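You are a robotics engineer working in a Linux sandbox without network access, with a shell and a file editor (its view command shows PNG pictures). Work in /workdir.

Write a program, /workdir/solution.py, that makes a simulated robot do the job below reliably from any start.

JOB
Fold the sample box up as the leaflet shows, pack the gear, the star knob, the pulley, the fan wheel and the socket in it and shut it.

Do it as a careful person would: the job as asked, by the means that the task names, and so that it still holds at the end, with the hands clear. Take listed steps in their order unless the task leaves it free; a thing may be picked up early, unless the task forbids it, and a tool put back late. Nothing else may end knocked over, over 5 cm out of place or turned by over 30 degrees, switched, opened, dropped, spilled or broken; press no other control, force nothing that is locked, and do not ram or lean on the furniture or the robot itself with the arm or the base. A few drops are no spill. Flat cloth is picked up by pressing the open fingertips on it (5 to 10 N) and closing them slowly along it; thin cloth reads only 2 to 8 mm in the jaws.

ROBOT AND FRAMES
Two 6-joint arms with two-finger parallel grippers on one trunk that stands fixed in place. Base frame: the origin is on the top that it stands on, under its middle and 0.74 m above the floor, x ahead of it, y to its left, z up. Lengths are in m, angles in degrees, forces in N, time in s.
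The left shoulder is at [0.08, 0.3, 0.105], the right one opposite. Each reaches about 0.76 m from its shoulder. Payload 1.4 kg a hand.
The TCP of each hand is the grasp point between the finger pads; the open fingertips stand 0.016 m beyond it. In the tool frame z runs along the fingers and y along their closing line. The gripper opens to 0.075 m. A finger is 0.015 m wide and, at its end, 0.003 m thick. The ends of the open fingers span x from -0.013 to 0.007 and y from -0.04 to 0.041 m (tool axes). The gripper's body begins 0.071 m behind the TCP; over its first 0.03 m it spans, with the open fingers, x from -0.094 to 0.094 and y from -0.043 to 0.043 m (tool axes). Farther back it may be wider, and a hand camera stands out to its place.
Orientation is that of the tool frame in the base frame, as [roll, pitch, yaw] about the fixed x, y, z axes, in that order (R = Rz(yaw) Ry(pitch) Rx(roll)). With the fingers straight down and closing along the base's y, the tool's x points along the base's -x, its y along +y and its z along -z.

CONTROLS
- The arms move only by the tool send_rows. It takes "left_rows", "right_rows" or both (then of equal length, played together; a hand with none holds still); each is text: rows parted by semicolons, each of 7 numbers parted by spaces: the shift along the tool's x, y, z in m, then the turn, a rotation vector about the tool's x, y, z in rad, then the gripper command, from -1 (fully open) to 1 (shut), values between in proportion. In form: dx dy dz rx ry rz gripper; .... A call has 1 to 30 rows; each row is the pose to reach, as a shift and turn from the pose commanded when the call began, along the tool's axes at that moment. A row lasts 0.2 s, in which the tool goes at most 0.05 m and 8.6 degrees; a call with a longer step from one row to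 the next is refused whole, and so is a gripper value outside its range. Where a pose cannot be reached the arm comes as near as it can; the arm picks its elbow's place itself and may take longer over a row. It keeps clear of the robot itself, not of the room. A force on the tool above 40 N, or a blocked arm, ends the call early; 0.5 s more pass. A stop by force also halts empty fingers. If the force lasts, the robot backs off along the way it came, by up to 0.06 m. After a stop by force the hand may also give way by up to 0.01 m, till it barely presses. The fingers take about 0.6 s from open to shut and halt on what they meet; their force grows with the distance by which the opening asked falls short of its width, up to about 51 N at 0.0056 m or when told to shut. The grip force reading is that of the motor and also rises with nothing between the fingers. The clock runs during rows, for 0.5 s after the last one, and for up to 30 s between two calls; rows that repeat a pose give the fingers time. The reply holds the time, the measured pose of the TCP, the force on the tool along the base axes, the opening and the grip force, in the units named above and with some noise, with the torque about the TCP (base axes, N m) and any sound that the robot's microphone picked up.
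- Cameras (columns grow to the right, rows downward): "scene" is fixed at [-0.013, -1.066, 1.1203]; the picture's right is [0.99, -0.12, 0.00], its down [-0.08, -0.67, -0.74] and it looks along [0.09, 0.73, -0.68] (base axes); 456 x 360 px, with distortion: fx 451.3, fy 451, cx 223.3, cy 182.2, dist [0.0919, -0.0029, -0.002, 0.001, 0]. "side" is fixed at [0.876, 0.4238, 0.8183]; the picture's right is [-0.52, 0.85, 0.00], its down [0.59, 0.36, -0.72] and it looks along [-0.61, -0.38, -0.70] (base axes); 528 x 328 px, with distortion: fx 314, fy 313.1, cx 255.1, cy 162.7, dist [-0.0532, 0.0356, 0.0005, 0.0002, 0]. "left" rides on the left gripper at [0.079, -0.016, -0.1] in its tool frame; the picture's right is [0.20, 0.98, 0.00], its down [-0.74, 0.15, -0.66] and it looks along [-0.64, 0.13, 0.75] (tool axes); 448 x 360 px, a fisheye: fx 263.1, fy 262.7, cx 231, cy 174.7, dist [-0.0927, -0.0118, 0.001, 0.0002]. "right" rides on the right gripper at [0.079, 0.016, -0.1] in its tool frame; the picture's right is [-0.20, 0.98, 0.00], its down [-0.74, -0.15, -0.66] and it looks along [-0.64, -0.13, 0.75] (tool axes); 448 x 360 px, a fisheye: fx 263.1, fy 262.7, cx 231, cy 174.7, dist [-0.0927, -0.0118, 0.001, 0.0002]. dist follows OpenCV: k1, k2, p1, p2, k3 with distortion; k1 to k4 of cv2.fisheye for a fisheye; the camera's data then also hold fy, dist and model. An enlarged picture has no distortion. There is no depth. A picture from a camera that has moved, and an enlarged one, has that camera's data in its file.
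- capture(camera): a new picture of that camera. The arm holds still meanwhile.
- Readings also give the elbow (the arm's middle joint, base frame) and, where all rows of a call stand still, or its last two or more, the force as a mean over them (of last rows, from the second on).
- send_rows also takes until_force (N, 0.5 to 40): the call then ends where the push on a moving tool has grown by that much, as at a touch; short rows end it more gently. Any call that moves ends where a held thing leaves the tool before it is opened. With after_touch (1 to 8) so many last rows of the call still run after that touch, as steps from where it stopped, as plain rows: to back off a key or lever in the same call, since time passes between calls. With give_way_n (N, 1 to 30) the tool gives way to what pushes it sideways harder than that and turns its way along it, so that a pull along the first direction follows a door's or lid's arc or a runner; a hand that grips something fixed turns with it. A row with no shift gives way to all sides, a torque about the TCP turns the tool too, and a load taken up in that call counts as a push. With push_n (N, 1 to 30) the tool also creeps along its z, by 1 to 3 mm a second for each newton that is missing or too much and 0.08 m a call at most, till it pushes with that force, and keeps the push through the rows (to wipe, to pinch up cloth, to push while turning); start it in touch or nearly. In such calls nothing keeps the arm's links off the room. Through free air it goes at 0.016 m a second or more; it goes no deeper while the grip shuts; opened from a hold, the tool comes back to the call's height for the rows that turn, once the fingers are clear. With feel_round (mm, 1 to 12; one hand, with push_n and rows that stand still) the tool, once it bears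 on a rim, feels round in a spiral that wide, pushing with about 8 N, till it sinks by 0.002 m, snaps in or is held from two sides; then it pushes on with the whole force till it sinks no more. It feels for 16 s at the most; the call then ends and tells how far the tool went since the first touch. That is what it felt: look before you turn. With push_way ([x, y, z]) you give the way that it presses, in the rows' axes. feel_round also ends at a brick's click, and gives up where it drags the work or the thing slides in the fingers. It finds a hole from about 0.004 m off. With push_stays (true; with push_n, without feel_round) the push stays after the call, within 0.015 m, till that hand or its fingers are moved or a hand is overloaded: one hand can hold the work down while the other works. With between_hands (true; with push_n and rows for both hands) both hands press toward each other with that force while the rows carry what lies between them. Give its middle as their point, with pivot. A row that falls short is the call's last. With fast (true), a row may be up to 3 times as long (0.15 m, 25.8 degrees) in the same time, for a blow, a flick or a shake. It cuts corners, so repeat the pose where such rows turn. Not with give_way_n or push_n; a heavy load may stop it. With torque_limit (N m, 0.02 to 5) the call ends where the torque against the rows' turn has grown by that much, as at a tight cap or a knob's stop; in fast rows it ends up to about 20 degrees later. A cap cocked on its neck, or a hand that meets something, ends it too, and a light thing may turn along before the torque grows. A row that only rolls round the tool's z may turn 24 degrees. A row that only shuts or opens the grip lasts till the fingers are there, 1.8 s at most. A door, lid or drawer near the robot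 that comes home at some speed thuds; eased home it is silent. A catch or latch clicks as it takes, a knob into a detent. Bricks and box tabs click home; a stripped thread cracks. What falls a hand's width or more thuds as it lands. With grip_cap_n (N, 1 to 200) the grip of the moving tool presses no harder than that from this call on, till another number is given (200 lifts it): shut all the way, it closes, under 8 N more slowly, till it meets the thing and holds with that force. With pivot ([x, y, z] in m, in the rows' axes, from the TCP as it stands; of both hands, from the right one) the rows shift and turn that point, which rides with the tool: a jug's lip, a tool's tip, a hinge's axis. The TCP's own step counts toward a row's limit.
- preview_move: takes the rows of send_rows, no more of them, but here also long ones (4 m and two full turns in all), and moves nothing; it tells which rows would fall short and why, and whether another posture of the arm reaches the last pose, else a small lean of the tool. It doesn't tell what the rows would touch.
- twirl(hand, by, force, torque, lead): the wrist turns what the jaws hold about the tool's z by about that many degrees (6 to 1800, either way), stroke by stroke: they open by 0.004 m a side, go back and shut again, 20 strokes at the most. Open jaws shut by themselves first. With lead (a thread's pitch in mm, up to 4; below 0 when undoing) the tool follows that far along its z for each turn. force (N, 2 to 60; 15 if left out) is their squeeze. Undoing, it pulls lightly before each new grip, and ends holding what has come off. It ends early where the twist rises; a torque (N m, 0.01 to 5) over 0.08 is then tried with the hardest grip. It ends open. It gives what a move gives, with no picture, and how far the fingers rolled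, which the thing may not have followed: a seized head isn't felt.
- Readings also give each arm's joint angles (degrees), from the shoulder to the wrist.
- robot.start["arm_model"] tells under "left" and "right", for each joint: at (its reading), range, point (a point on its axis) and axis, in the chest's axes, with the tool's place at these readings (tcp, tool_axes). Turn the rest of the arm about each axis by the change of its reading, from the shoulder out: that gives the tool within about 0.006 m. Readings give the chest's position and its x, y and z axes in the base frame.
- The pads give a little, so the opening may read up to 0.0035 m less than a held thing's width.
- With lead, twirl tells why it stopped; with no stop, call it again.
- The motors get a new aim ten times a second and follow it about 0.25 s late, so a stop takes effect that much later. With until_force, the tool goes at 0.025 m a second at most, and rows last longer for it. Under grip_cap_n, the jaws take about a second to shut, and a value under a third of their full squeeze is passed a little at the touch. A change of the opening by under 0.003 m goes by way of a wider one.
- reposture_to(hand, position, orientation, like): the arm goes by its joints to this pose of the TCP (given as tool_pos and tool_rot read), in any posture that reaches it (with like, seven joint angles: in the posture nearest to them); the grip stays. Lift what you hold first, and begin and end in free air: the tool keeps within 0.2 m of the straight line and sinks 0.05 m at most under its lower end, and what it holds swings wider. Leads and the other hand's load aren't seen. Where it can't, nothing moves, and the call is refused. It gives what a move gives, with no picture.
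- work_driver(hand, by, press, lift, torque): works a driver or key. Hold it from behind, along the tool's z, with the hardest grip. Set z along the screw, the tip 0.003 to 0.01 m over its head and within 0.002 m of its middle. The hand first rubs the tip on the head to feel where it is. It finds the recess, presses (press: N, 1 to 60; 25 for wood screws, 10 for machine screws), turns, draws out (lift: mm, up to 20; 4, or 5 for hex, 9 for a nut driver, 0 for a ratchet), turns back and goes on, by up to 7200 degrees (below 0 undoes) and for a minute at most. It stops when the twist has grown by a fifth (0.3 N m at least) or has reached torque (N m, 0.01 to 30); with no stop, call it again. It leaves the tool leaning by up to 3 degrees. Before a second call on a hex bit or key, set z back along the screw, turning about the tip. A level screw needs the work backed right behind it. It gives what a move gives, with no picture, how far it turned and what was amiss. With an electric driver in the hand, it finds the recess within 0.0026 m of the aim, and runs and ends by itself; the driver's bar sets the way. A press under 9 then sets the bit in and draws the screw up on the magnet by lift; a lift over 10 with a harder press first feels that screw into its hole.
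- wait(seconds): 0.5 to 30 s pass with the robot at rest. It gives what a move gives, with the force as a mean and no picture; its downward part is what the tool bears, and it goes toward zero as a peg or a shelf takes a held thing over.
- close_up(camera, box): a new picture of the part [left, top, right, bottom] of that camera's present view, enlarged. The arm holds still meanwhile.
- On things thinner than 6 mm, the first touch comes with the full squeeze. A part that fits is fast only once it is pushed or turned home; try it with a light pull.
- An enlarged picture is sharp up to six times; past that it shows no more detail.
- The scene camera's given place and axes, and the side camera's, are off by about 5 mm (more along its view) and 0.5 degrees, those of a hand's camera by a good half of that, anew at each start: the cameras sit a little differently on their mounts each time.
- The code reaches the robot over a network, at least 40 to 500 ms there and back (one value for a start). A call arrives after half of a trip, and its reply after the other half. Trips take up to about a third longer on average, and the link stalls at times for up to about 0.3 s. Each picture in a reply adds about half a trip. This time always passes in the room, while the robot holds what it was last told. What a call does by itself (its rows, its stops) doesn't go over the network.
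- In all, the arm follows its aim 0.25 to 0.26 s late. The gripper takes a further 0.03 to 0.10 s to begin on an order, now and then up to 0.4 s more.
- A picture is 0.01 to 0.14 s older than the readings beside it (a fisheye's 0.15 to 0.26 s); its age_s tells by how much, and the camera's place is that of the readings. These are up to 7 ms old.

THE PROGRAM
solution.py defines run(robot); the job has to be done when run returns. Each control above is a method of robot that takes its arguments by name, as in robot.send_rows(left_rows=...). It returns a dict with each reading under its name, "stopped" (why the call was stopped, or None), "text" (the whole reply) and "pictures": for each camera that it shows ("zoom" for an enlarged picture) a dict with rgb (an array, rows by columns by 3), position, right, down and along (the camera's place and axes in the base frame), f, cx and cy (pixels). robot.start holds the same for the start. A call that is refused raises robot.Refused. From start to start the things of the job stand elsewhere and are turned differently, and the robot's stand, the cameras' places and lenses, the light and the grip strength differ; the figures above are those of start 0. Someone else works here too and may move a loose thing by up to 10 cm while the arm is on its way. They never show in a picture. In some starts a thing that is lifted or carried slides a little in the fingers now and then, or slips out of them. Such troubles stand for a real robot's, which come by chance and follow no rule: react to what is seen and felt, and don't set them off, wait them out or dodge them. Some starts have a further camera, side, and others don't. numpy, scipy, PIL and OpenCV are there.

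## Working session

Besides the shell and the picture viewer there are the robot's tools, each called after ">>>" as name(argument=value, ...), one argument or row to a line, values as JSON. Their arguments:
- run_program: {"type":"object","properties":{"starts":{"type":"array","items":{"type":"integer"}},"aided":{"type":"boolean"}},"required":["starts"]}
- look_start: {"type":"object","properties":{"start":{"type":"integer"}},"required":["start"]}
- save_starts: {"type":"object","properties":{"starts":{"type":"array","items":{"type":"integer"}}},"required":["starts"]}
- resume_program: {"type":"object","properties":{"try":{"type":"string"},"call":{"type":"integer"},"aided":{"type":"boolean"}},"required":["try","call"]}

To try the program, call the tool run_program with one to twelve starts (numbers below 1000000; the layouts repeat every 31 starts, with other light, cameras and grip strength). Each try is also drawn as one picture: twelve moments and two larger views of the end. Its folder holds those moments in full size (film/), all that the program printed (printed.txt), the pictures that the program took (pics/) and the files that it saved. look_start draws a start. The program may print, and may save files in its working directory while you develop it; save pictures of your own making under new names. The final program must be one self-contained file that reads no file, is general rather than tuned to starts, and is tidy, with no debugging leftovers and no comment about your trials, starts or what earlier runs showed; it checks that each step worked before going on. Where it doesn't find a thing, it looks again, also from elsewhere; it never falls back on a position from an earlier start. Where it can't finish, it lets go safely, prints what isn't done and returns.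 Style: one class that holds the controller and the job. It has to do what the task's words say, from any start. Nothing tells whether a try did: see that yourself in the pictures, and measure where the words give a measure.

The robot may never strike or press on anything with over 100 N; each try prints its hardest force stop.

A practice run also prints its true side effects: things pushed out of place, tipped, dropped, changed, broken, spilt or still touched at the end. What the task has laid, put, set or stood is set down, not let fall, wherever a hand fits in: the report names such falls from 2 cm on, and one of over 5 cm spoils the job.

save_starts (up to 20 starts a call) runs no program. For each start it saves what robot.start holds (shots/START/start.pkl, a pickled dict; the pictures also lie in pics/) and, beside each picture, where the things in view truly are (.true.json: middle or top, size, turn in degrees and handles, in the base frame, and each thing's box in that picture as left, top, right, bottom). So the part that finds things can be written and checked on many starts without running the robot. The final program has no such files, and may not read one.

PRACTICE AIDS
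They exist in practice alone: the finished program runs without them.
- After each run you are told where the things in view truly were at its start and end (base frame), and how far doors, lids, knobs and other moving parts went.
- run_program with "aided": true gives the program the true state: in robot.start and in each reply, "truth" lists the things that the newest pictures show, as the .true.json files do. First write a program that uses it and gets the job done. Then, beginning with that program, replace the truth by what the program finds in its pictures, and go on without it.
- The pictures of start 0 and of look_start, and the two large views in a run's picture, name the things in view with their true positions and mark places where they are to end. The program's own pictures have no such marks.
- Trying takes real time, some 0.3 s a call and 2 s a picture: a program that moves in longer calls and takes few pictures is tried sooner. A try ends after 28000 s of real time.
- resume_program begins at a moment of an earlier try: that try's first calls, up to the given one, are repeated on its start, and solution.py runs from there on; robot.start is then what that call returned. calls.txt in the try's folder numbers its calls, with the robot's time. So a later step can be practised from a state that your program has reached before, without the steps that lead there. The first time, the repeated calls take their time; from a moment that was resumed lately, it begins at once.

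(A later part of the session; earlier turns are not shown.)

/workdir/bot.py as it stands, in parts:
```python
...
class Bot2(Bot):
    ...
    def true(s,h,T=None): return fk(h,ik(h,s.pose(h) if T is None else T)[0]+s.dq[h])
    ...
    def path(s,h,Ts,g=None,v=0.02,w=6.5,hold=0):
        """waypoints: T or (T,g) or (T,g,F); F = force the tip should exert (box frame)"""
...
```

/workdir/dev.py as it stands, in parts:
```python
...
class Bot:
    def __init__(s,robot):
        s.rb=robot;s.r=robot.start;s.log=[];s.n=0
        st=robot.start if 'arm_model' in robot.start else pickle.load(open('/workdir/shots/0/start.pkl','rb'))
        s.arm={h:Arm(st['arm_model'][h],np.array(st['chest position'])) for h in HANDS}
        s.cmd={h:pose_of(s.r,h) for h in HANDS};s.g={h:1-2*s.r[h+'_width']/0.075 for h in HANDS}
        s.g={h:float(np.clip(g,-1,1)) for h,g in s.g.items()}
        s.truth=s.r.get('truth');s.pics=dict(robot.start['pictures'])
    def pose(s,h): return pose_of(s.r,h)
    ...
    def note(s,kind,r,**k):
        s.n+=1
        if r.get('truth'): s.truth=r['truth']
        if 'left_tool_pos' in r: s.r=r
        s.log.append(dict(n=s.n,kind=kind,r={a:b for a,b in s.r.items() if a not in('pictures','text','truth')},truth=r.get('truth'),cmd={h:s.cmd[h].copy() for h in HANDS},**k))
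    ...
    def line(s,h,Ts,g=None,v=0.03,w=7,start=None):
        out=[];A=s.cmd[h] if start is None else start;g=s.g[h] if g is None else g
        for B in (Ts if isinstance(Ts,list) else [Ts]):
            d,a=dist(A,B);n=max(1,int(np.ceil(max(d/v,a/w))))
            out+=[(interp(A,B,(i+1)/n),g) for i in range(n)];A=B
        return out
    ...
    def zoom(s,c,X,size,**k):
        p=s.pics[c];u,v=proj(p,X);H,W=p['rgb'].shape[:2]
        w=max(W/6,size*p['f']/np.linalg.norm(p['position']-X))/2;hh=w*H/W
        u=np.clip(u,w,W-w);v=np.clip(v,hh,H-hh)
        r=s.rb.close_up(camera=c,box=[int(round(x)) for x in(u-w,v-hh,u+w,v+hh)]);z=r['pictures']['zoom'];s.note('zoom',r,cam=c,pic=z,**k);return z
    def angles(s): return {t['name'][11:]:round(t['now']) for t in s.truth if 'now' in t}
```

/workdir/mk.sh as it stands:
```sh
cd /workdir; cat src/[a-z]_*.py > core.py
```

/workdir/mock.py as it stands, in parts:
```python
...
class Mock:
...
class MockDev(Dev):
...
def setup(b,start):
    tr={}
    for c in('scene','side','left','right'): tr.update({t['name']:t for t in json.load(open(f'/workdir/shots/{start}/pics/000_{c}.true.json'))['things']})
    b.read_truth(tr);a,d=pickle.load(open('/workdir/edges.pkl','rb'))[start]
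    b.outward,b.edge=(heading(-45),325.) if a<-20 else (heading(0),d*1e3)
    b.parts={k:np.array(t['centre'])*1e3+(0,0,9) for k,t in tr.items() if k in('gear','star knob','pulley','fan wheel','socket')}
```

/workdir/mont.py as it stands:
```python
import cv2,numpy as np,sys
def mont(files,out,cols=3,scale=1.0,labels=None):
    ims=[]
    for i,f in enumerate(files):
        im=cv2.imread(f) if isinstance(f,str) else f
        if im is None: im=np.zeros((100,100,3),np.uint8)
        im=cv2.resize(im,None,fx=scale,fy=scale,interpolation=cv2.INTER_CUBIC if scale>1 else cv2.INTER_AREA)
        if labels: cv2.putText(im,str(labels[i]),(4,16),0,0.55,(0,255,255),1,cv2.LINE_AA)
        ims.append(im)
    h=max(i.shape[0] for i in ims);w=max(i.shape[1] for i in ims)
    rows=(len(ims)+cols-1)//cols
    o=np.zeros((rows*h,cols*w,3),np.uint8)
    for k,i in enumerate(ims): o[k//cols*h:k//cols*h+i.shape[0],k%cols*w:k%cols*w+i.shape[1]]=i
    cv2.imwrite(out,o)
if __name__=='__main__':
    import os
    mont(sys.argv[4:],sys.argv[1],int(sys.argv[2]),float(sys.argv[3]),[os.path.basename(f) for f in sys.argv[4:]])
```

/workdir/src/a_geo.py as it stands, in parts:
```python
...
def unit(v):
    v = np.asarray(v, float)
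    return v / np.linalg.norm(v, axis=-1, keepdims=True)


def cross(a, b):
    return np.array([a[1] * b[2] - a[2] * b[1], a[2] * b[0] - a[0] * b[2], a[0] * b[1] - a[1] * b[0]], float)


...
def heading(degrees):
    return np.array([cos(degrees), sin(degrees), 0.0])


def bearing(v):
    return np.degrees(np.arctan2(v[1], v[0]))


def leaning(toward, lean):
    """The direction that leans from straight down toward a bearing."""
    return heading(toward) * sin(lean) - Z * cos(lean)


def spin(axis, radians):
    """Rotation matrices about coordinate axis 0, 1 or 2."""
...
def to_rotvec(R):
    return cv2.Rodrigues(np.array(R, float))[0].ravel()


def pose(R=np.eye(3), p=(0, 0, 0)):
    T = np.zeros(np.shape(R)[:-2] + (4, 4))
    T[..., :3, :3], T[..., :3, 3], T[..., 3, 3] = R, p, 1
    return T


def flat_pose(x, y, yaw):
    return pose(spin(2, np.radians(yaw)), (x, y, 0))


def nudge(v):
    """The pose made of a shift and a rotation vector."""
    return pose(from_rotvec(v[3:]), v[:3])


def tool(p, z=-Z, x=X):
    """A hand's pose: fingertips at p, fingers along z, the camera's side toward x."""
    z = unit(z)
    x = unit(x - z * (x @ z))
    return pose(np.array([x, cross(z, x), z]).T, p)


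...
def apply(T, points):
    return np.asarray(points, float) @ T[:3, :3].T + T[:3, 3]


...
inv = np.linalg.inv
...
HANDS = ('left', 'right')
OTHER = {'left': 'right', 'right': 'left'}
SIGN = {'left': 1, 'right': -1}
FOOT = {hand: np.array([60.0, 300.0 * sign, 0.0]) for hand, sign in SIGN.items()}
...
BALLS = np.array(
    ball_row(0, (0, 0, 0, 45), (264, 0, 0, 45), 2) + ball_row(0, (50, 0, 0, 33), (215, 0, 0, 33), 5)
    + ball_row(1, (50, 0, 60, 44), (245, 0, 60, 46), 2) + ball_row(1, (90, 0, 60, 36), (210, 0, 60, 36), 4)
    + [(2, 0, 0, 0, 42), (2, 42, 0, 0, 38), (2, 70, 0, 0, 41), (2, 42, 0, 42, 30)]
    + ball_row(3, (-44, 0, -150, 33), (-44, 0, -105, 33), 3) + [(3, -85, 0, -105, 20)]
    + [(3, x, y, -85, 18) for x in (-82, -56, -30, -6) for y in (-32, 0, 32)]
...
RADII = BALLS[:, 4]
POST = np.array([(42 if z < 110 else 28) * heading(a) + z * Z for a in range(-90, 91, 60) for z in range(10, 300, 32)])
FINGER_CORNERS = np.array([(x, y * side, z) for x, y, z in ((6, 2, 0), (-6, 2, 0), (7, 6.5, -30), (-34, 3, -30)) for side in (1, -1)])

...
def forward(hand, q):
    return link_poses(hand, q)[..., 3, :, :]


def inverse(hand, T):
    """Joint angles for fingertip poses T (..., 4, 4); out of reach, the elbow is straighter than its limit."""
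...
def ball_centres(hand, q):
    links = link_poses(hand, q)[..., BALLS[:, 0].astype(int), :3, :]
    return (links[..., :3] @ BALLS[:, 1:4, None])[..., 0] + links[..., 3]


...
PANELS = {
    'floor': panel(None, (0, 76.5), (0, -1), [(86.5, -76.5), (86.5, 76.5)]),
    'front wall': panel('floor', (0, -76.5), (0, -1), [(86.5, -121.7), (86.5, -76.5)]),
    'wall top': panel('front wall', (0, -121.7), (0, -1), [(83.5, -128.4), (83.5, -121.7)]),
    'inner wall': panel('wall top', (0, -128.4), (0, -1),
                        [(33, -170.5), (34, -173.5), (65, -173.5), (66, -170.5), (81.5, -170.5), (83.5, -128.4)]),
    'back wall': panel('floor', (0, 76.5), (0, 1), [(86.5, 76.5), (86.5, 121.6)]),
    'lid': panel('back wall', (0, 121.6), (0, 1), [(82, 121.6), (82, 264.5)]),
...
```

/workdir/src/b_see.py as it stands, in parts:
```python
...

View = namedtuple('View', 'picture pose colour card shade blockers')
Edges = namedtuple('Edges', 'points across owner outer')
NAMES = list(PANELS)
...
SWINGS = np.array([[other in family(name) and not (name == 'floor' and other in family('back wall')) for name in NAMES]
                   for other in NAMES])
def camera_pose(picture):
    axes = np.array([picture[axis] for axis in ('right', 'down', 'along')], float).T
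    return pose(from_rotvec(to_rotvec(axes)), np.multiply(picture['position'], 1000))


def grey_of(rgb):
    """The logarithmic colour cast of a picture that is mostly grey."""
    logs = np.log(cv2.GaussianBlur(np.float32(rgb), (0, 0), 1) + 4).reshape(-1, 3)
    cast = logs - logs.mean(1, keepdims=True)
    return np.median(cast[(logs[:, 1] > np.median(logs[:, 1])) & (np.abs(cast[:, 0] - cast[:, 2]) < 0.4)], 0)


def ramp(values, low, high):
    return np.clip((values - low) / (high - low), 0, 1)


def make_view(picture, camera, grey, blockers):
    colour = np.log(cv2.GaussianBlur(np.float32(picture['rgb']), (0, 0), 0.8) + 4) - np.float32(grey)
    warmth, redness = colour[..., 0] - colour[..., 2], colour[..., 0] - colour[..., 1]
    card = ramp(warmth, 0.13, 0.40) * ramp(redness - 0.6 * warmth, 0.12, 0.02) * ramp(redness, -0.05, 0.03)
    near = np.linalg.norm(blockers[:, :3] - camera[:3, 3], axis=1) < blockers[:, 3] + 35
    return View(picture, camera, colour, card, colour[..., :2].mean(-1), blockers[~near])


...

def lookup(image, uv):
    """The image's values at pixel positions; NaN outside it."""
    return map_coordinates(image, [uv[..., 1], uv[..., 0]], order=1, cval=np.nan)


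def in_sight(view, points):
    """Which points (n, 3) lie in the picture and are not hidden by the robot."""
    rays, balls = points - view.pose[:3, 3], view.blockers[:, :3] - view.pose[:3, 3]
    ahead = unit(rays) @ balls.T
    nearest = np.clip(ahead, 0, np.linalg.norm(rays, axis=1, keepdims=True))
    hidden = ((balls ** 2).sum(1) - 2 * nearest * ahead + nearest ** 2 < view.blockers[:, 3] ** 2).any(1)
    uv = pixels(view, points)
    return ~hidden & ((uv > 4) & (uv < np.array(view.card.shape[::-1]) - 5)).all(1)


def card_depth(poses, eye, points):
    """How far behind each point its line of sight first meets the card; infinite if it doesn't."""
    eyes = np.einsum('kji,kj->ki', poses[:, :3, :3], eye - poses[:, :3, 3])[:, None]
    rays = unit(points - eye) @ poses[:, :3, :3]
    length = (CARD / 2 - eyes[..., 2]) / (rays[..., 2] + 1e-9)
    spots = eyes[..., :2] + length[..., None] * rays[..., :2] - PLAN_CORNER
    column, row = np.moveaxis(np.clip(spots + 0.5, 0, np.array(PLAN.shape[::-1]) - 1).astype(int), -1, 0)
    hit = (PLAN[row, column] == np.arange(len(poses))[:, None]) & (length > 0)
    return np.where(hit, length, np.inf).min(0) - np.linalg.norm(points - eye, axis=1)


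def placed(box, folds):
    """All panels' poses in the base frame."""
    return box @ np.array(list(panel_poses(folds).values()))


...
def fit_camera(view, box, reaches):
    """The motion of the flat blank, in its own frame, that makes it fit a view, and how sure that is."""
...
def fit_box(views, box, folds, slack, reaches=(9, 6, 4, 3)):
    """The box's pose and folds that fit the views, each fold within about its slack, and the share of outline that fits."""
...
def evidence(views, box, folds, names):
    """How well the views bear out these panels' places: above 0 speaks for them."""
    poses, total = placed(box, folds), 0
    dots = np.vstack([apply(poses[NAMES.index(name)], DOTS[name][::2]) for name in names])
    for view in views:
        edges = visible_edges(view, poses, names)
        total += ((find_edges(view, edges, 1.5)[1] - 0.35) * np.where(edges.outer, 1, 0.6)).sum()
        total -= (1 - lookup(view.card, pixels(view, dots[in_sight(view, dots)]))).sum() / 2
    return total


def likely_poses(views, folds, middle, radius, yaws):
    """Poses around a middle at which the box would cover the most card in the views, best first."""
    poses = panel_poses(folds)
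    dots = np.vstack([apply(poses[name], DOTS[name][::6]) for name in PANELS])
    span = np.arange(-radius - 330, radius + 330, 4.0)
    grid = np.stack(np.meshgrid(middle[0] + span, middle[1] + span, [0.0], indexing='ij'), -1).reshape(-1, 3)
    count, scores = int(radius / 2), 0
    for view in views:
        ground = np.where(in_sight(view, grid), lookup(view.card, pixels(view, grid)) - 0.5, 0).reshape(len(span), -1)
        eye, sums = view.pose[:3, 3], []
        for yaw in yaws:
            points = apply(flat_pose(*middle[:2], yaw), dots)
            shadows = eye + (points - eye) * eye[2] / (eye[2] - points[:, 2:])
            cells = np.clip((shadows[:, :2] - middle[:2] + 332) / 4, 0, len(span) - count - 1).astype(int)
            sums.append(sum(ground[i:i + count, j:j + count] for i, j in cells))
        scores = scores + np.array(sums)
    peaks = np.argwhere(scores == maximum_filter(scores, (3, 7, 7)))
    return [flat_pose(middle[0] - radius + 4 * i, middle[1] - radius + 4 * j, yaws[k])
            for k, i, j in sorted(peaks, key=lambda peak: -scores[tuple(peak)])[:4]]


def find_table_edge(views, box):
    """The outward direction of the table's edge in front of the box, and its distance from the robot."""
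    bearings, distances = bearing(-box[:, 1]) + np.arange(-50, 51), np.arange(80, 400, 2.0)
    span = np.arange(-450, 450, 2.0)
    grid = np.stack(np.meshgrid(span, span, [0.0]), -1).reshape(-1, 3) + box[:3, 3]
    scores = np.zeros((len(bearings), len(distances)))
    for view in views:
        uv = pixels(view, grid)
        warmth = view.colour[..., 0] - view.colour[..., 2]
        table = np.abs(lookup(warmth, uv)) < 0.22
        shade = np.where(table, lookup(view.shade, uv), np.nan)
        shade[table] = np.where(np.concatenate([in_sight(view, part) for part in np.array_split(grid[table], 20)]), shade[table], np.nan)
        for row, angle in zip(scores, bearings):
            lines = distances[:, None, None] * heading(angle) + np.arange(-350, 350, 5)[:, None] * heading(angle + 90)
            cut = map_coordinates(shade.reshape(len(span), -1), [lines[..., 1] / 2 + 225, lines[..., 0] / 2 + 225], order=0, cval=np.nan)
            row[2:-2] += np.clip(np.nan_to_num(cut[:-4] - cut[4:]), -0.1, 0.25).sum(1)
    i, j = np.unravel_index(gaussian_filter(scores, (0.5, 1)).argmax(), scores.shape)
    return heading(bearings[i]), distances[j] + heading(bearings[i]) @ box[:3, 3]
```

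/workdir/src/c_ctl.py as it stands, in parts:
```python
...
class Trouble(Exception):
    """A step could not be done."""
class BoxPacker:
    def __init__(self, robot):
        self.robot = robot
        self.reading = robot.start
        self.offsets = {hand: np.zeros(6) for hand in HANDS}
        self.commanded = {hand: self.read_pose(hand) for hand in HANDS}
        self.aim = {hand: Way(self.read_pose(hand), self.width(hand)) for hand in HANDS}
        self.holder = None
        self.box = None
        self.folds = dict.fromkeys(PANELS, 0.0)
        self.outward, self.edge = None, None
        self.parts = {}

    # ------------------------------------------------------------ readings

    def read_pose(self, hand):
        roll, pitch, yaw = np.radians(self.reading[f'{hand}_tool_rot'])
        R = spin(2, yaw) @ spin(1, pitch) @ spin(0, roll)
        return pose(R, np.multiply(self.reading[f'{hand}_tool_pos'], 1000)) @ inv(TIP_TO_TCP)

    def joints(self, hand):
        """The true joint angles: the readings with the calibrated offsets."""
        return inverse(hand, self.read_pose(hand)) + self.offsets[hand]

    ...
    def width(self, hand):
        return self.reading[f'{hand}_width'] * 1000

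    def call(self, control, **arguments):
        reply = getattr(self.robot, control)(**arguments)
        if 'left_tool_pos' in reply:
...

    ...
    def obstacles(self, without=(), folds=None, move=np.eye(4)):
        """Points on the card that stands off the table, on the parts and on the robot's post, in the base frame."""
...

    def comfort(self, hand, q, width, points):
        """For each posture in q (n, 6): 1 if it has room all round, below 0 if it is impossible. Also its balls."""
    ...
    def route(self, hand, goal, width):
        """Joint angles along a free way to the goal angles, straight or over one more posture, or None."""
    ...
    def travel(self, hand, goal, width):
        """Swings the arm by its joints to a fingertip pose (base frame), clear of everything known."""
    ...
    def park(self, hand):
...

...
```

```bash
cd /workdir && python3 - <<'EOF'
p='src/b_see.py';s=open(p).read()
a=s.index('def make_view');b=s.index('def lookup')
s=s[:a]+'''def make_view(picture, camera, grey, robot_balls):
    """A picture with its colours, its card-coloured parts and, for each pixel, how far one can see past the robot."""
    colour = np.log(cv2.GaussianBlur(np.float32(picture['rgb']), (0, 0), 0.8) + 4) - np.float32(grey)
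    warmth, redness = colour[..., 0] - colour[..., 2], colour[..., 0] - colour[..., 1]
    card = ramp(warmth, 0.13, 0.40) * ramp(redness - 0.6 * warmth, 0.12, 0.02) * ramp(redness, -0.05, 0.03)
    view = View(picture, camera, colour, card, colour[..., :2].mean(-1), np.zeros_like(card))
    view.range[4:-4, 4:-4] = np.inf
    rows, columns = np.indices(card.shape)
    view.range[np.hypot(columns - picture['cx'], rows - picture['cy']) > 0.9 * picture['f']] = 0
    distance = np.linalg.norm(robot_balls[:, :3] - camera[:3, 3], axis=1)
    for (u, v), far, radius in zip(pixels(view, robot_balls[:, :3]), distance, robot_balls[:, 3]):
        size = 1.08 * picture['f'] * radius / far
        if far > radius + 30:
            part = np.s_[max(0, int(v - size)):max(0, int(v + size) + 1), max(0, int(u - size)):max(0, int(u + size) + 1)]
            covered = np.hypot(columns[part] - u, rows[part] - v) < size
            view.range[part][covered] = np.minimum(view.range[part][covered], far - radius / 2)
    return view


def pixels(view, points):
    """Where points of the base frame show in a view."""
    lens = view.picture
    x, y, z = np.moveaxis(apply(inv(view.pose), points), -1, 0)
    k = lens.get('dist', np.zeros(5))
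    if lens.get('model') == 'fisheye':
        radius = np.hypot(x, y) + 1e-9
        angle = np.arctan2(radius, z)
        scale = angle * np.polyval([*k[::-1], 1], np.minimum(angle, 1.1) ** 2) / radius
        x, y = x * scale, y * scale
    else:
        x, y = x / np.maximum(z, 1), y / np.maximum(z, 1)
        square = np.minimum(x * x + y * y, 1.2)
        scale = np.polyval([k[4], k[1], k[0], 1], square) + 2 * (k[2] * y + k[3] * x)
        x, y = x * scale + k[3] * square, y * scale + k[2] * square
    return np.stack([lens['cx'] + lens['f'] * x, lens['cy'] + lens.get('fy', lens['f']) * y], -1)


'''+s[b:]
a=s.index('def in_sight');b=s.index('def card_depth')
s=s[:a]+'''def in_sight(view, points):
    """Which points lie in the picture and are not hidden by the robot."""
    uv = pixels(view, points)
    return np.linalg.norm(points - view.pose[:3, 3], axis=-1) < map_coordinates(view.range, [uv[..., 1], uv[..., 0]], order=0)


def ground_grid(middle, radius, spacing, height=0.0):
    """A square of points on a level plane; the first index runs along x."""
    span = np.arange(-radius, radius, spacing)
    return np.stack(np.meshgrid(middle[0] + span, middle[1] + span, [height], indexing='ij'), -1)[:, :, 0]


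def seen(view, image, points):
    """An image's values at points of the base frame; NaN where they are out of sight."""
    return np.where(in_sight(view, points), lookup(image, pixels(view, points)), np.nan)


'''+s[b:]
s=s.replace("'picture pose colour card shade blockers'","'picture pose colour card shade range'")
s=s.replace("total -= (1 - lookup(view.card, pixels(view, dots[in_sight(view, dots)]))).sum() / 2","total -= np.nansum(1 - seen(view, view.card, dots)) / 2")
s=s.replace('''    span = np.arange(-radius - 330, radius + 330, 4.0)
    grid = np.stack(np.meshgrid(middle[0] + span, middle[1] + span, [0.0], indexing='ij'), -1).reshape(-1, 3)
    count, scores = int(radius / 2), 0
''','''    grid, count, scores = ground_grid(middle, radius + 400, 4), int(radius / 2), 0
''').replace("np.where(in_sight(view, grid), lookup(view.card, pixels(view, grid)) - 0.5, 0).reshape(len(span), -1)","np.nan_to_num(seen(view, view.card, grid) - 0.5)").replace("middle[:2] + 332) / 4, 0, len(span) - count - 1)","middle[:2] + 402) / 4, 0, len(grid) - count)")
a=s.index('def find_table_edge')
s=s[:a]+'''def find_table_edge(views, box):
    """The outward direction of the table's edge in front of the box, and its distance from the robot."""
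    bearings, distances = bearing(-box[:, 1]) + np.arange(-50, 51), np.arange(80, 400, 2.0)
    grid = ground_grid(box[:3, 3], 450, 2)
    shades = [np.where(np.abs(seen(view, view.colour[..., 0] - view.colour[..., 2], grid)) < 0.22,
                       seen(view, view.shade, grid), np.nan) for view in views]
    scores = np.zeros((len(bearings), len(distances)))
    for row, angle in zip(scores, bearings):
        lines = distances[:, None, None] * heading(angle) + np.arange(-350, 350, 5)[:, None] * heading(angle + 90)
        i, j = np.moveaxis(np.clip(lines[..., :2] / 2 + 225.5, 0, 449).astype(int), -1, 0)
        for shade in shades:
            cut = shade[i, j]
            row[2:-2] += np.clip(np.nan_to_num(cut[:-4] - cut[4:]), -0.1, 0.25).sum(1)
    i, j = np.unravel_index(gaussian_filter(scores, (0.5, 1)).argmax(), scores.shape)
    return heading(bearings[i]), distances[j] + heading(bearings[i]) @ box[:3, 3]
'''
open(p,'w').write(s)
p='src/a_geo.py';s=open(p).read()
s=s.replace("FINGER_CORNERS =","""FIXED_BALLS = np.array([(0, 0, z, 45 if z < 50 else 22) for z in range(10, 800, 22)]
                       + [(*FOOT[hand][:2], z, 48) for hand in HANDS for z in (25, 65)])
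FINGER_BALLS = np.array([(0, 1, -5, 8), (-5, 2, -16, 13), (-13, 4, -31, 20), (-20, 8, -52, 26), (-55, 12, -66, 22)])
FINGER_CORNERS =""")
open(p,'w').write(s)
p='src/c_ctl.py';s=open(p).read()
s=s.replace("""        self.parts = {}
""","""        self.parts = {}
        self.lenses = robot.start['pictures']
        self.greys = {camera: grey_of(picture['rgb']) for camera, picture in self.lenses.items()}
        self.fixed = [camera for camera in self.lenses if camera not in HANDS]
        self.mounts = {camera: camera_pose(picture) for camera, picture in self.lenses.items()}
        self.mounts.update({hand: inv(self.read_pose(hand)) @ self.mounts[hand] for hand in HANDS})
""")
open(p,'w').write(s)
EOF
cat > src/d_look.py <<'EOF'

    # ------------------------------------------------------------ looking

    def camera(self, name):
        return forward(name, self.joints(name)) @ self.mounts[name] if name in HANDS else self.mounts[name]

    def view_of(self, camera, picture):
        balls = [FIXED_BALLS]
        for hand in HANDS:
            q = self.joints(hand)
            balls.append(np.c_[ball_centres(hand, q), RADII + 3]
                         if hand != camera else np.c_[ball_centres(hand, q), RADII][BALLS[:, 0] < 3])
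            for side in (1, -1):
                finger = (FINGER_BALLS[:, :3] + self.width(hand) / 2 * Y) * (1, side, 1)
                balls.append(np.c_[apply(forward(hand, q), finger), FINGER_BALLS[:, 3]])
        return make_view(picture, self.camera(camera), self.greys[camera], np.vstack(balls))

    def shoot(self, camera, points=None):
        """A new view. That of a fixed camera is enlarged around the points, if there are any."""
        if camera in HANDS or points is None:
            return self.view_of(camera, self.call('capture', camera=camera)['pictures'][camera])
        lens = self.lenses[camera]
        size = np.array(lens['rgb'].shape[1::-1])
        uv = pixels(View(lens, self.mounts[camera], *[None] * 4), points)
        half = size / 2 * np.clip(((np.ptp(uv, axis=0) + 14) / size).max(), 1 / 6, 1)
        middle = np.clip((uv.min(0) + uv.max(0)) / 2, half, size - half)
        frame = [int(round(n)) for n in (*middle - half, *middle + half)]
        return self.view_of(camera, self.call('close_up', camera=camera, box=frame)['pictures']['zoom'])

    def corners(self):
        return np.vstack([apply(T, p.outline) for T, p in zip(placed(self.box, self.folds), PANELS.values())])

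    def box_views(self, zoom=True):
        """Views of the box from the fixed cameras and from the hands that face it."""
        corners = self.corners()
        facing = [hand for hand in HANDS if (unit(apply(inv(self.camera(hand)), corners))[:, 2] > 0.75).mean() > 0.12]
        return [self.shoot(camera, corners if zoom else None) for camera in self.fixed + facing]

    def slack(self):
        """How far each fold may differ from what is believed."""
        slack = {name: 0.1 if abs(angle) < 3 else 4 for name, angle in self.folds.items()}
        if self.folds['floor'] > 3:
            slack['back wall'] = 0.1
        return slack

    def best_fit(self, views, guesses):
        fits = [fit_box(views, guess, self.folds, self.slack(), (16, 10, 6, 4, 3)) for guess in guesses]
        return max(fits, key=lambda fit: fit[2])

    def find_blank(self):
        """Finds the flat blank anywhere in front of the robot, with the arms out of the way if need be."""
        for attempt in range(3):
            views = [self.shoot(camera) for camera in self.fixed]
            self.box, _, share = self.best_fit(views, likely_poses(views, self.folds, (270, 0), 280, np.arange(0, 360, 4)))
            if share > 0.35:
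                return
            for hand in HANDS:
                self.travel(hand, tool((200 + 100 * attempt, 480 * SIGN[hand], 200), leaning(50 * SIGN[hand], 20), -X), 0)
        raise Trouble('the flat box was not found')

    def calibrate(self):
        """Fits the joints' offsets, the cameras' mounts and the blank's pose to pictures of the blank. Gives the views."""
        shots, target = [], apply(self.box, (0, -20, 0))
        for hand in HANDS:
            self.park(OTHER[hand])
            out = unit(target - FOOT[hand])
            for lean, slant, roll, distance in ((0.1, -0.5, -80, 260), (0, 0, -30, 230), (0.5, 0, 10, 240), (0.1, 0.5, 50, 260),
                                                (0, 0, 95, 240)):
                R = tool((0, 0, 0), out * lean + cross(Z, out) * slant * SIGN[hand] - Z, -out)[:3, :3]
                R = R @ spin(2, np.radians(roll * SIGN[hand]))
                goal = pose(R, target - R @ (np.array([79, 0, -116]) + unit((-0.38, 0, 0.92)) * distance))
                q = inverse(hand, goal)
                if self.comfort(hand, q[None], 0, self.obstacles())[0] > 0 and self.route(hand, q, 0):
                    self.travel(hand, goal, 0)
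                    self.call('wait', seconds=0.5)
                    shots.append((hand, inverse(hand, self.read_pose(hand)), self.shoot(hand)))
        self.park(HANDS[-1])
        shots += [(camera, None, self.shoot(camera, self.corners())) for camera in self.fixed]
        sightings = []
        for camera, q, view in shots:
            motion, information, count = fit_camera(view, self.box, (30, 22, 15, 10, 6, 4, 3, 3)[3 * (q is None):])
            if count > 25:
                spread = 4 * inv(information + np.diag(np.repeat([1e-3, 10], 3))) + np.diag(np.repeat([0.4, 0.002], 3) ** 2)
                sightings.append((camera, q, inv(view.pose) @ self.box @ motion, np.linalg.cholesky(inv(spread)).T))
        cameras = list(self.mounts)
        errors = [0.01] * 3 + [0.035] * 3
        doubt = np.concatenate([errors, errors, [20, 20, 3]]
                               + [np.repeat([2, 0.005] if camera in HANDS else [5, 0.009], 3) for camera in cameras])

        def unpack(x):
            mounts = {camera: self.mounts[camera] @ nudge(v) for camera, v in zip(cameras, x[15:].reshape(-1, 6))}
            return dict(zip(HANDS, x[:12].reshape(2, 6))), self.box @ flat_pose(*x[12:15]), mounts

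        def misses(scaled):
            offsets, box, mounts = unpack(scaled * doubt)
            rows = [scaled]
            for camera, q, blank, weights in sightings:
                eye = mounts[camera] if q is None else forward(camera, q + offsets[camera]) @ mounts[camera]
                miss = inv(blank) @ inv(eye) @ box
                rows.append(weights @ np.r_[miss[:3, 3], to_rotvec(miss[:3, :3])])
            return np.concatenate(rows)

        fit = least_squares(misses, np.zeros(len(doubt)), loss='soft_l1', f_scale=2)
        self.offsets, self.box, self.mounts = unpack(fit.x * doubt)
        for hand in HANDS:
            self.aim[hand] = self.aim[hand]._replace(pose=forward(hand, inverse(hand, self.commanded[hand]) + self.offsets[hand]))
        self.note(f'calibrated {len(shots)} {len(sightings)} cost {fit.cost:.0f} {np.degrees(fit.x[:12] * doubt[:12])}')
        return [view._replace(pose=self.mounts[camera] if q is None else forward(camera, q + self.offsets[camera]) @ self.mounts[camera])
                for camera, q, view in shots]

    def understand(self, views, unsure):
        """Fits the box to the views, trying all angles for the folds that are unsure. Tells how well it fits."""
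        box, folds, share = fit_box(views, self.box, self.folds, {**self.slack(), **dict.fromkeys(unsure, 0.1)})
        for name in unsure:
            def with_angle(angle):
                return {**folds, name: angle, **({'back wall': angle} if name == 'floor' else {})}
            movers = [other for other, swings in zip(NAMES, SWINGS[:, NAMES.index(name)]) if swings]
            folds = with_angle(max(range(0, 112, 4), key=lambda angle: evidence(views, box, with_angle(angle), movers)))
        self.folds = {**self.folds, **{name: folds[name] for name in unsure + ('back wall',)}}
        self.box, self.folds, share = fit_box(views, box, self.folds, self.slack(), (4, 3, 3))
        return share

    def look(self, *unsure):
        """Updates the box's pose and folds from new pictures. If it is not where it was, it is searched for."""
        before = self.box, self.folds
        for attempt in range(3):
            if self.understand(self.box_views(), unsure) > 0.5:
                return
            self.box, self.folds = before
            if attempt:
                for hand in HANDS:
                    self.park(hand)
            views = self.box_views(zoom=False)
            yaws = bearing(self.box[:, 0]) + np.arange(-60, 61, 4)
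            self.box = self.best_fit(views, likely_poses(views, self.folds, self.box[:3, 3], 140, yaws))[0]
        raise Trouble('the box is not seen as it should be')
EOF
sh mk.sh
cat > t8.py <<'EOF'
from mock import *
import dev
E=pickle.load(open('edges.pkl','rb'))
for st in range(31):
    m=Mock(st);b=BoxPacker(m);setup(d:=MockDev(m),st);o=''
    for cams in(['scene'],['scene','side']):
        t=time.time();views=[b.view_of(c,m.start['pictures'][c]) for c in cams]
        G=likely_poses(views,b.folds,(270,0),280,np.arange(0,360,4));t1=time.time()
        fits=[fit_box(views,g,b.folds,b.slack(),(16,10,6,4,3)) for g in G];k=int(np.argmax([f[2] for f in fits]));D=inv(d.box)@fits[k][0]
        t2=time.time();out,e=find_table_edge(views,fits[k][0])
        o+='%d %s %.1f sh %s edge %.0f %.0f t %.1f %.1f %.1f| '%(k,D[:2,3],bearing(D[:,0]),' '.join('%.2f'%f[2] for f in fits),bearing(out),e,t1-t,t2-t1,time.time()-t2)
    print(st,o)
EOF
python3 t8.py
```

```text
0 0 [6.1 -1.2] 0.7 sh 0.53 0.46 0.22 0.16 edge -44 335 t 0.2 0.1 0.1| 1 [6.2 -0.6] -0.2 sh 0.71 0.71 0.33 0.29 edge -44 326 t 0.3 0.1 0.2| 
1 1 [-0.8 -12.0] 0.3 sh 0.45 0.46 0.12 0.41 edge -45 337 t 0.2 0.1 0.1| 1 [-2.7 0.9] 2.2 sh 0.26 0.26 0.14 0.09 edge -45 336 t 0.3 0.1 0.2| 
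2 0 [9.0 -13.8] -0.4 sh 0.91 0.29 0.35 0.35 edge -45 337 t 0.2 0.1 0.1| 0 [2.5 -2.3] 0.4 sh 0.45 0.34 0.22 0.12 edge -46 334 t 0.3 0.1 0.2| 
3 0 [15.7 9.7] -0.0 sh 0.71 0.35 0.16 0.14 edge -45 312 t 0.2 0.1 0.1| 0 [9.9 9.6] -1.0 sh 0.35 0.26 0.34 0.12 edge -45 313 t 0.3 0.1 0.2| 
4 0 [-13.3 -5.8] 0.5 sh 0.65 0.24 0.65 0.17 edge -44 335 t 0.2 0.1 0.1| 0 [-13.0 -3.9] 0.3 sh 0.48 0.19 0.10 0.13 edge -45 330 t 0.3 0.1 0.2| 
5 0 [-12.8 -1.8] 0.6 sh 0.57 0.54 0.57 0.24 edge -45 327 t 0.2 0.1 0.1| 2 [6.4 128] 176.6 sh 0.27 0.24 0.27 0.14 edge 140 353 t 0.3 0.1 0.2| 
6 2 [-13.9 5.1] -0.2 sh 0.82 0.33 0.82 0.25 edge -45 328 t 0.1 0.0 0.1| 0 [4.6 -0.7] -0.4 sh 0.27 0.20 0.17 0.12 edge -45 327 t 0.2 0.1 0.1| 
7 0 [2.5 2.7] -0.7 sh 0.63 0.24 0.28 0.13 edge -45 324 t 0.1 0.0 0.1| 0 [1.4 -1.6] 0.3 sh 0.55 0.54 0.24 0.26 edge -45 326 t 0.2 0.1 0.1| 
8 3 [-8.6 16.2] 0.0 sh 0.59 0.64 0.69 0.70 edge -45 311 t 0.1 0.0 0.1| 3 [1.2 5.1] 0.1 sh 0.50 0.51 0.24 0.51 edge -45 313 t 0.2 0.1 0.2| 
9 1 [11.4 2.2] -0.1 sh 0.59 0.64 0.59 0.59 edge -46 322 t 0.1 0.1 0.1| 0 [2.2 2.7] 0.2 sh 0.55 0.30 0.32 0.32 edge -45 323 t 0.2 0.1 0.2| 
10 1 [-6.5 -3.0] -0.3 sh 0.91 0.91 0.35 0.34 edge -45 323 t 0.2 0.1 0.1| 1 [-5.4 -2.8] -0.1 sh 0.70 0.72 0.33 0.33 edge -44 328 t 0.3 0.1 0.2| 
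11 0 [4.7 -0.8] -0.0 sh 0.55 0.23 0.25 0.16 edge -45 329 t 0.2 0.1 0.1| 0 [-1.6 -1.6] 1.1 sh 0.46 0.19 0.43 0.22 edge -45 329 t 0.3 0.1 0.2| 
12 1 [18.1 8.5] 0.2 sh 0.53 0.62 0.27 0.11 edge -45 317 t 0.2 0.1 0.1| 0 [-2.5 -5.3] 2.3 sh 0.26 0.21 0.15 0.16 edge -45 317 t 0.3 0.1 0.2| 
13 1 [-12.3 -1.5] 0.1 sh 0.83 0.83 0.37 0.39 edge -45 330 t 0.2 0.1 0.1| 0 [-1.2 6.5] 0.4 sh 0.54 0.28 0.27 0.27 edge -43 327 t 0.3 0.1 0.2| 
14 1 [0.8 3.0] 0.1 sh 0.63 0.63 0.63 0.25 edge -45 323 t 0.1 0.1 0.1| 1 [-8.0 2.9] -0.0 sh 0.70 0.70 0.69 0.23 edge -45 324 t 0.3 0.1 0.2| 
15 1 [9.9 -7.2] 0.2 sh 0.26 0.53 0.39 0.24 edge -44 336 t 0.1 0.1 0.1| 0 [-1.7 -8.0] 0.3 sh 0.61 0.19 0.18 0.15 edge -44 336 t 0.3 0.1 0.2| 
16 0 [1.0 3.5] 0.0 sh 0.87 0.87 0.33 0.87 edge -45 324 t 0.2 0.1 0.1| 0 [2.0 2.0] 0.4 sh 0.76 0.34 0.22 0.06 edge -45 326 t 0.2 0.1 0.2| 
17 2 [-3.3 1.9] -0.7 sh 0.28 0.58 0.60 0.30 edge -44 327 t 0.2 0.1 0.1| 0 [-4.7 3.0] -0.0 sh 0.70 0.28 0.31 0.19 edge -45 324 t 0.3 0.1 0.2| 
18 0 [3.8 13.8] 0.1 sh 0.53 0.53 0.18 0.27 edge -45 314 t 0.2 0.1 0.1| 0 [-4.5 13.3] 0.6 sh 0.42 0.20 0.20 0.21 edge -46 315 t 0.3 0.1 0.2| 
19 0 [-10.7 -13.3] 0.4 sh 0.71 0.70 0.25 0.25 edge -45 342 t 0.2 0.1 0.1| 0 [-8.7 -11.1] -2.5 sh 0.28 0.21 0.14 0.21 edge -44 342 t 0.3 0.1 0.2| 
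20 0 [16.0 0.6] -0.2 sh 0.63 0.33 0.27 0.23 edge -45 322 t 0.2 0.1 0.1| 1 [5.9 0.9] -0.2 sh 0.30 0.55 0.54 0.18 edge -44 326 t 0.3 0.1 0.2| 
21 0 [34 7.3] 0.0 sh 0.55 0.31 0.48 0.29 edge -45 319 t 0.2 0.1 0.1| 0 [9.8 3.8] 0.1 sh 0.37 0.21 0.23 0.23 edge -45 319 t 0.3 0.1 0.2| 
22 0 [-5.9 3.0] -0.7 sh 0.62 0.31 0.30 0.46 edge -45 322 t 0.1 0.1 0.1| 0 [-1.9 5.2] 0.1 sh 0.71 0.35 0.25 0.08 edge -46 319 t 0.2 0.1 0.2| 
23 3 [-9.6 -32] -0.1 sh 0.28 0.19 0.27 0.45 edge 1 404 t 0.1 0.1 0.1| 1 [-7.1 -1.6] 0.0 sh 0.21 0.36 0.17 0.23 edge 1 404 t 0.3 0.1 0.2| 
24 3 [21 -3.4] 0.0 sh 0.26 0.26 0.19 0.72 edge -46 316 t 0.2 0.1 0.1| 0 [-6.3 -2.8] 0.2 sh 0.49 0.26 0.24 0.20 edge -45 321 t 0.2 0.1 0.2| 
25 0 [-0.3 -10.9] -0.2 sh 0.58 0.22 0.57 0.10 edge -45 336 t 0.1 0.1 0.1| 2 [-8.0 -11.1] 0.8 sh 0.30 0.19 0.37 0.04 edge -45 336 t 0.2 0.1 0.2| 
26 0 [7.4 0.4] -0.0 sh 0.89 0.89 0.31 0.15 edge -45 323 t 0.2 0.1 0.1| 2 [0.1 0.5] 3.2 sh 0.20 0.27 0.31 0.30 edge -45 325 t 0.3 0.1 0.2| 
27 1 [5.5 -2.8] -0.3 sh 0.29 0.44 0.43 0.23 edge -45 328 t 0.1 0.1 0.1| 1 [-0.5 0.9] -0.3 sh 0.26 0.45 0.09 0.03 edge -45 324 t 0.2 0.1 0.2| 
28 3 [3.0 8.0] 0.5 sh 0.34 0.32 0.50 0.54 edge -45 318 t 0.1 0.1 0.1| 3 [-0.7 5.2] -0.3 sh 0.35 0.32 0.33 0.55 edge -43 325 t 0.3 0.1 0.2| 
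29 0 [-10.5 1.3] -0.2 sh 0.87 0.37 0.36 0.17 edge -45 325 t 0.1 0.1 0.1| 0 [-8.6 11.1] 0.1 sh 0.63 0.29 0.26 0.20 edge -45 321 t 0.2 0.1 0.1| 
30 1 [21 122] 176.7 sh 0.39 0.40 0.39 0.38 edge -179 229 t 0.1 0.0 0.1| 3 [9.4 -2.2] 0.6 sh 0.28 0.12 0.39 0.54 edge 0 477 t 0.2 0.1 0.2| 
```

```bash
cd /workdir && cat > /tmp/o1.py <<'EOF'
import sys;sys.path.insert(0,'/workdir')
from mock import *
ims=[]
for st,c in((1,'scene'),(22,'scene'),(23,'scene'),(30,'scene'),(23,'side'),(30,'side')):
    m=Mock(st);b=BoxPacker(m);setup(d:=MockDev(m),st);v=b.view_of(c,m.start['pictures'][c])
    mo,_,n=fit_camera(v,d.box,(30,22,15,10,6,4,3,3));D=np.eye(4)
    fits=fit_box([v],d.box,b.folds,b.slack(),(30,16,10,6,4,3));v=v._replace(pose=d.box@inv(fits[0])@v.pose)
    g=ground_grid((200,50),550,2);uv=pixels(v,g).astype(np.float32)
    im=cv2.remap(v.picture['rgb'][:,:,::-1],uv[...,0],uv[...,1],cv2.INTER_CUBIC)[::-1,::-1].copy()
    for t in range(-400,700,100):
        r=int((750-t)/2);cc=int((600-t)/2);cv2.line(im,(0,r),(550,r),(0,160,255),1) if t%200==0 else 0;cv2.line(im,(cc,0),(cc,550),(0,160,255),1) if t%200==0 else 0
        cv2.putText(im,str(t),(2,r),0,.35,(0,255,255));cv2.putText(im,str(t),(cc,10),0,.35,(0,255,255))
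    ims.append(im)
cv2.imwrite('v/a.png',np.vstack([np.hstack(ims[:3]),np.hstack(ims[3:])]))
EOF
python3 /tmp/o1.py
```

```text
(no output)
```

View /workdir/v/a.png

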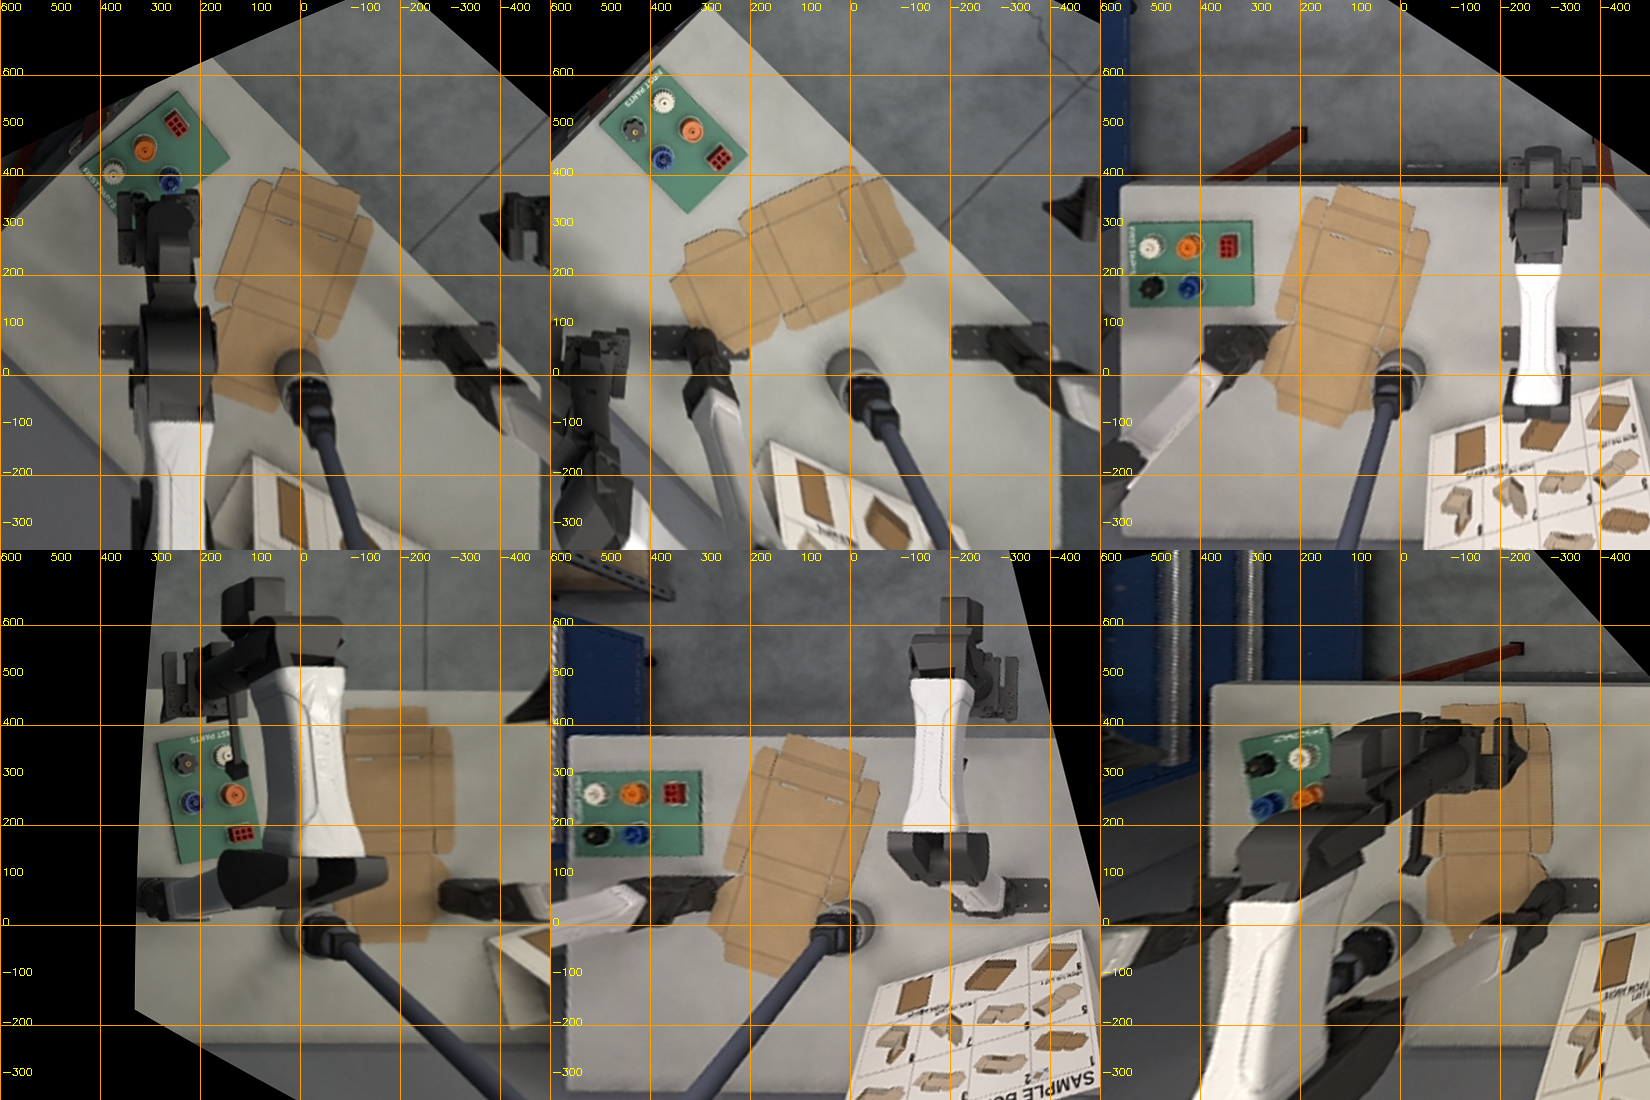

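```bash
cd /workdir && python3 mont.py v/a.png 4 0.9 $(for i in 2 9 10 14 18 21 26 28; do echo shots/$i/pics/000_left.png; done) && cat > /tmp/c2.py <<'EOF'
import sys;sys.path.insert(0,'/workdir')
from mock import *
np.set_printoptions(formatter={'float_kind':lambda v:'%.2f'%v})
S={}
for st in range(31):
    m=Mock(st);b=BoxPacker(m)
    for c in('scene','side','left'):
        v=b.view_of(c,m.start['pictures'][c]);T={t['name']:t for t in json.load(open(f'/workdir/shots/{st}/pics/000_{c}.true.json'))['things']}
        if 'sample board' not in T: continue
        l,t,r,bo=T['sample board']['box'];P=v.colour[t:bo,l:r].reshape(-1,3);G=P[(P[:,1]-P[:,0]>.2)&(P[:,1]>P[:,2])]
        if len(G)<100: continue
        g=np.median(G,0);S.setdefault('board',[]).append([g[0]-g[1],g[2]-g[1],g[1]])
        for k in('gear','star knob','pulley','fan wheel','socket'):
            if k in T and c=='left':
                l,t,r,bo=T[k]['box'];w=(r-l)//4;h=(bo-t)//4;P=v.colour[t+h:bo-h,l+w:r-w].reshape(-1,3)
                if w>5 and h>5 and in_sight(v,np.array([T[k]['centre']])*1e3)[0]: p=np.median(P,0);S.setdefault(k,[]).append([p[0]-p[1],p[2]-p[1],p.mean()-g.mean()])
for k,v in S.items(): print(k,len(v),*np.percentile(v,[0,15,50,85,100],axis=0).T)
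EOF
python3 /tmp/c2.py
```

```text
Traceback (most recent call last):
  File "/tmp/c2.py", line 15, in <module>
    l,t,r,bo=T[k]['box'];w=(r-l)//4;h=(bo-t)//4;P=v.colour[t+h:bo-h,l+w:r-w].reshape(-1,3)
             ~~~~^^^^^^^
KeyError: 'box'
```

View /workdir/v/a.png

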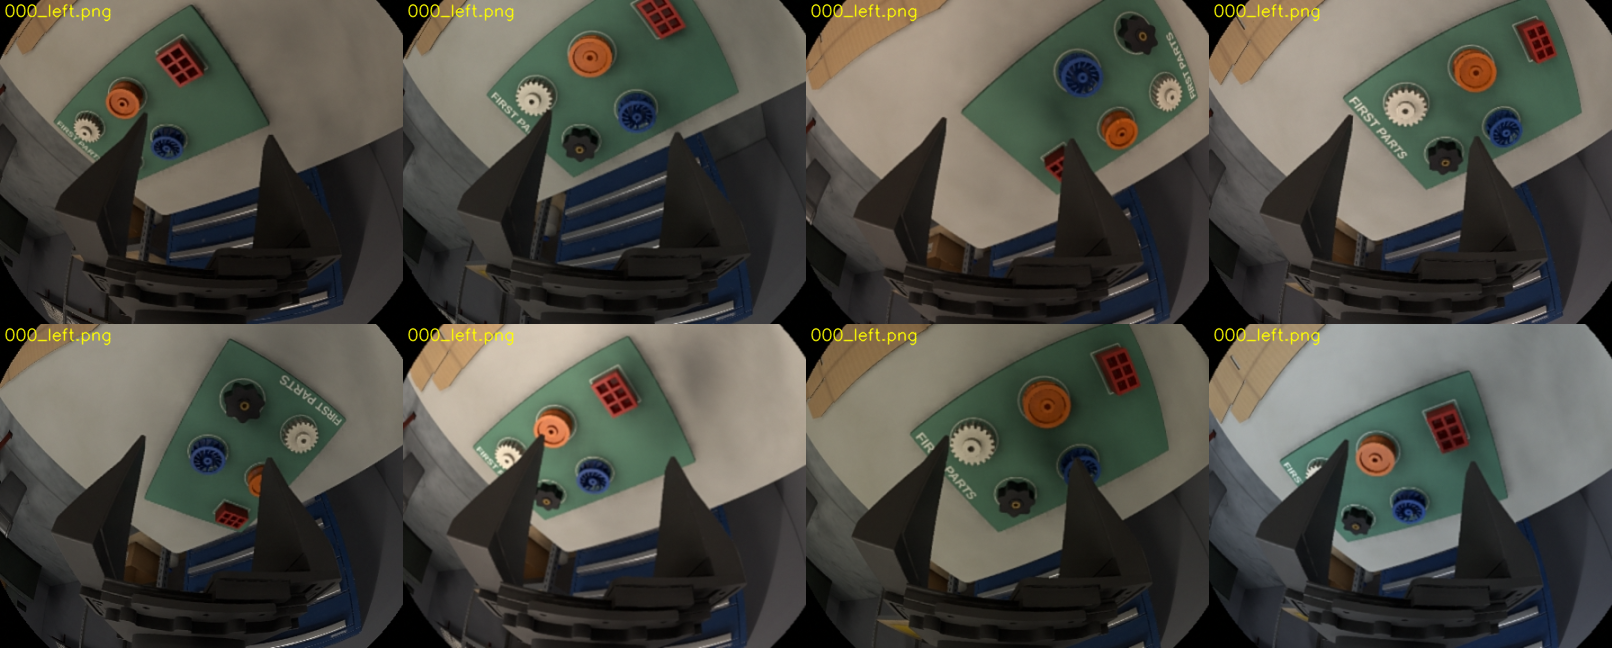

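```bash
cd /workdir && sed -i "s/if k in T and c=='left':/if k in T and 'box' in T[k]:/; s/if w>5 and h>5 and/if w>2 and h>2 and/; s/if 'sample board' not in T: continue/if 'box' not in T.get('sample board',{}): continue/" /tmp/c2.py && python3 /tmp/c2.py; python3 - <<'EOF'
import cv2,numpy as np
a=cv2.imread('/workdir/shots/9/pics/000_left.png')[0:200,80:340];b=cv2.imread('/workdir/shots/14/pics/000_left.png')[20:220,150:410]
cv2.imwrite('/workdir/v/a.png',cv2.resize(np.hstack([a,b]),None,fx=3,fy=3,interpolation=cv2.INTER_CUBIC))
EOF
```

```text
board 75 [-0.38 -0.36 -0.34 -0.31 -0.29] [-0.19 -0.16 -0.12 -0.11 -0.10] [4.22 4.40 4.51 4.70 4.95]
gear 37 [0.02 0.02 0.03 0.04 0.07] [-0.11 -0.09 -0.05 -0.05 -0.03] [0.39 0.60 0.69 0.81 0.88]
pulley 41 [0.46 0.54 0.63 0.69 0.71] [-1.15 -0.98 -0.70 -0.43 -0.31] [-0.38 -0.19 0.01 0.19 0.37]
socket 38 [0.76 0.92 1.01 1.22 1.30] [-0.17 -0.13 -0.07 -0.05 -0.02] [-0.97 -0.80 -0.62 -0.47 -0.28]
fan wheel 38 [-0.58 -0.49 -0.41 -0.21 -0.12] [0.39 0.47 0.64 0.68 0.73] [-0.88 -0.75 -0.67 -0.50 -0.30]
star knob 35 [-0.02 0.02 0.03 0.05 0.08] [-0.11 -0.07 -0.03 0.03 0.06] [-1.26 -0.94 -0.71 -0.33 -0.22]
```

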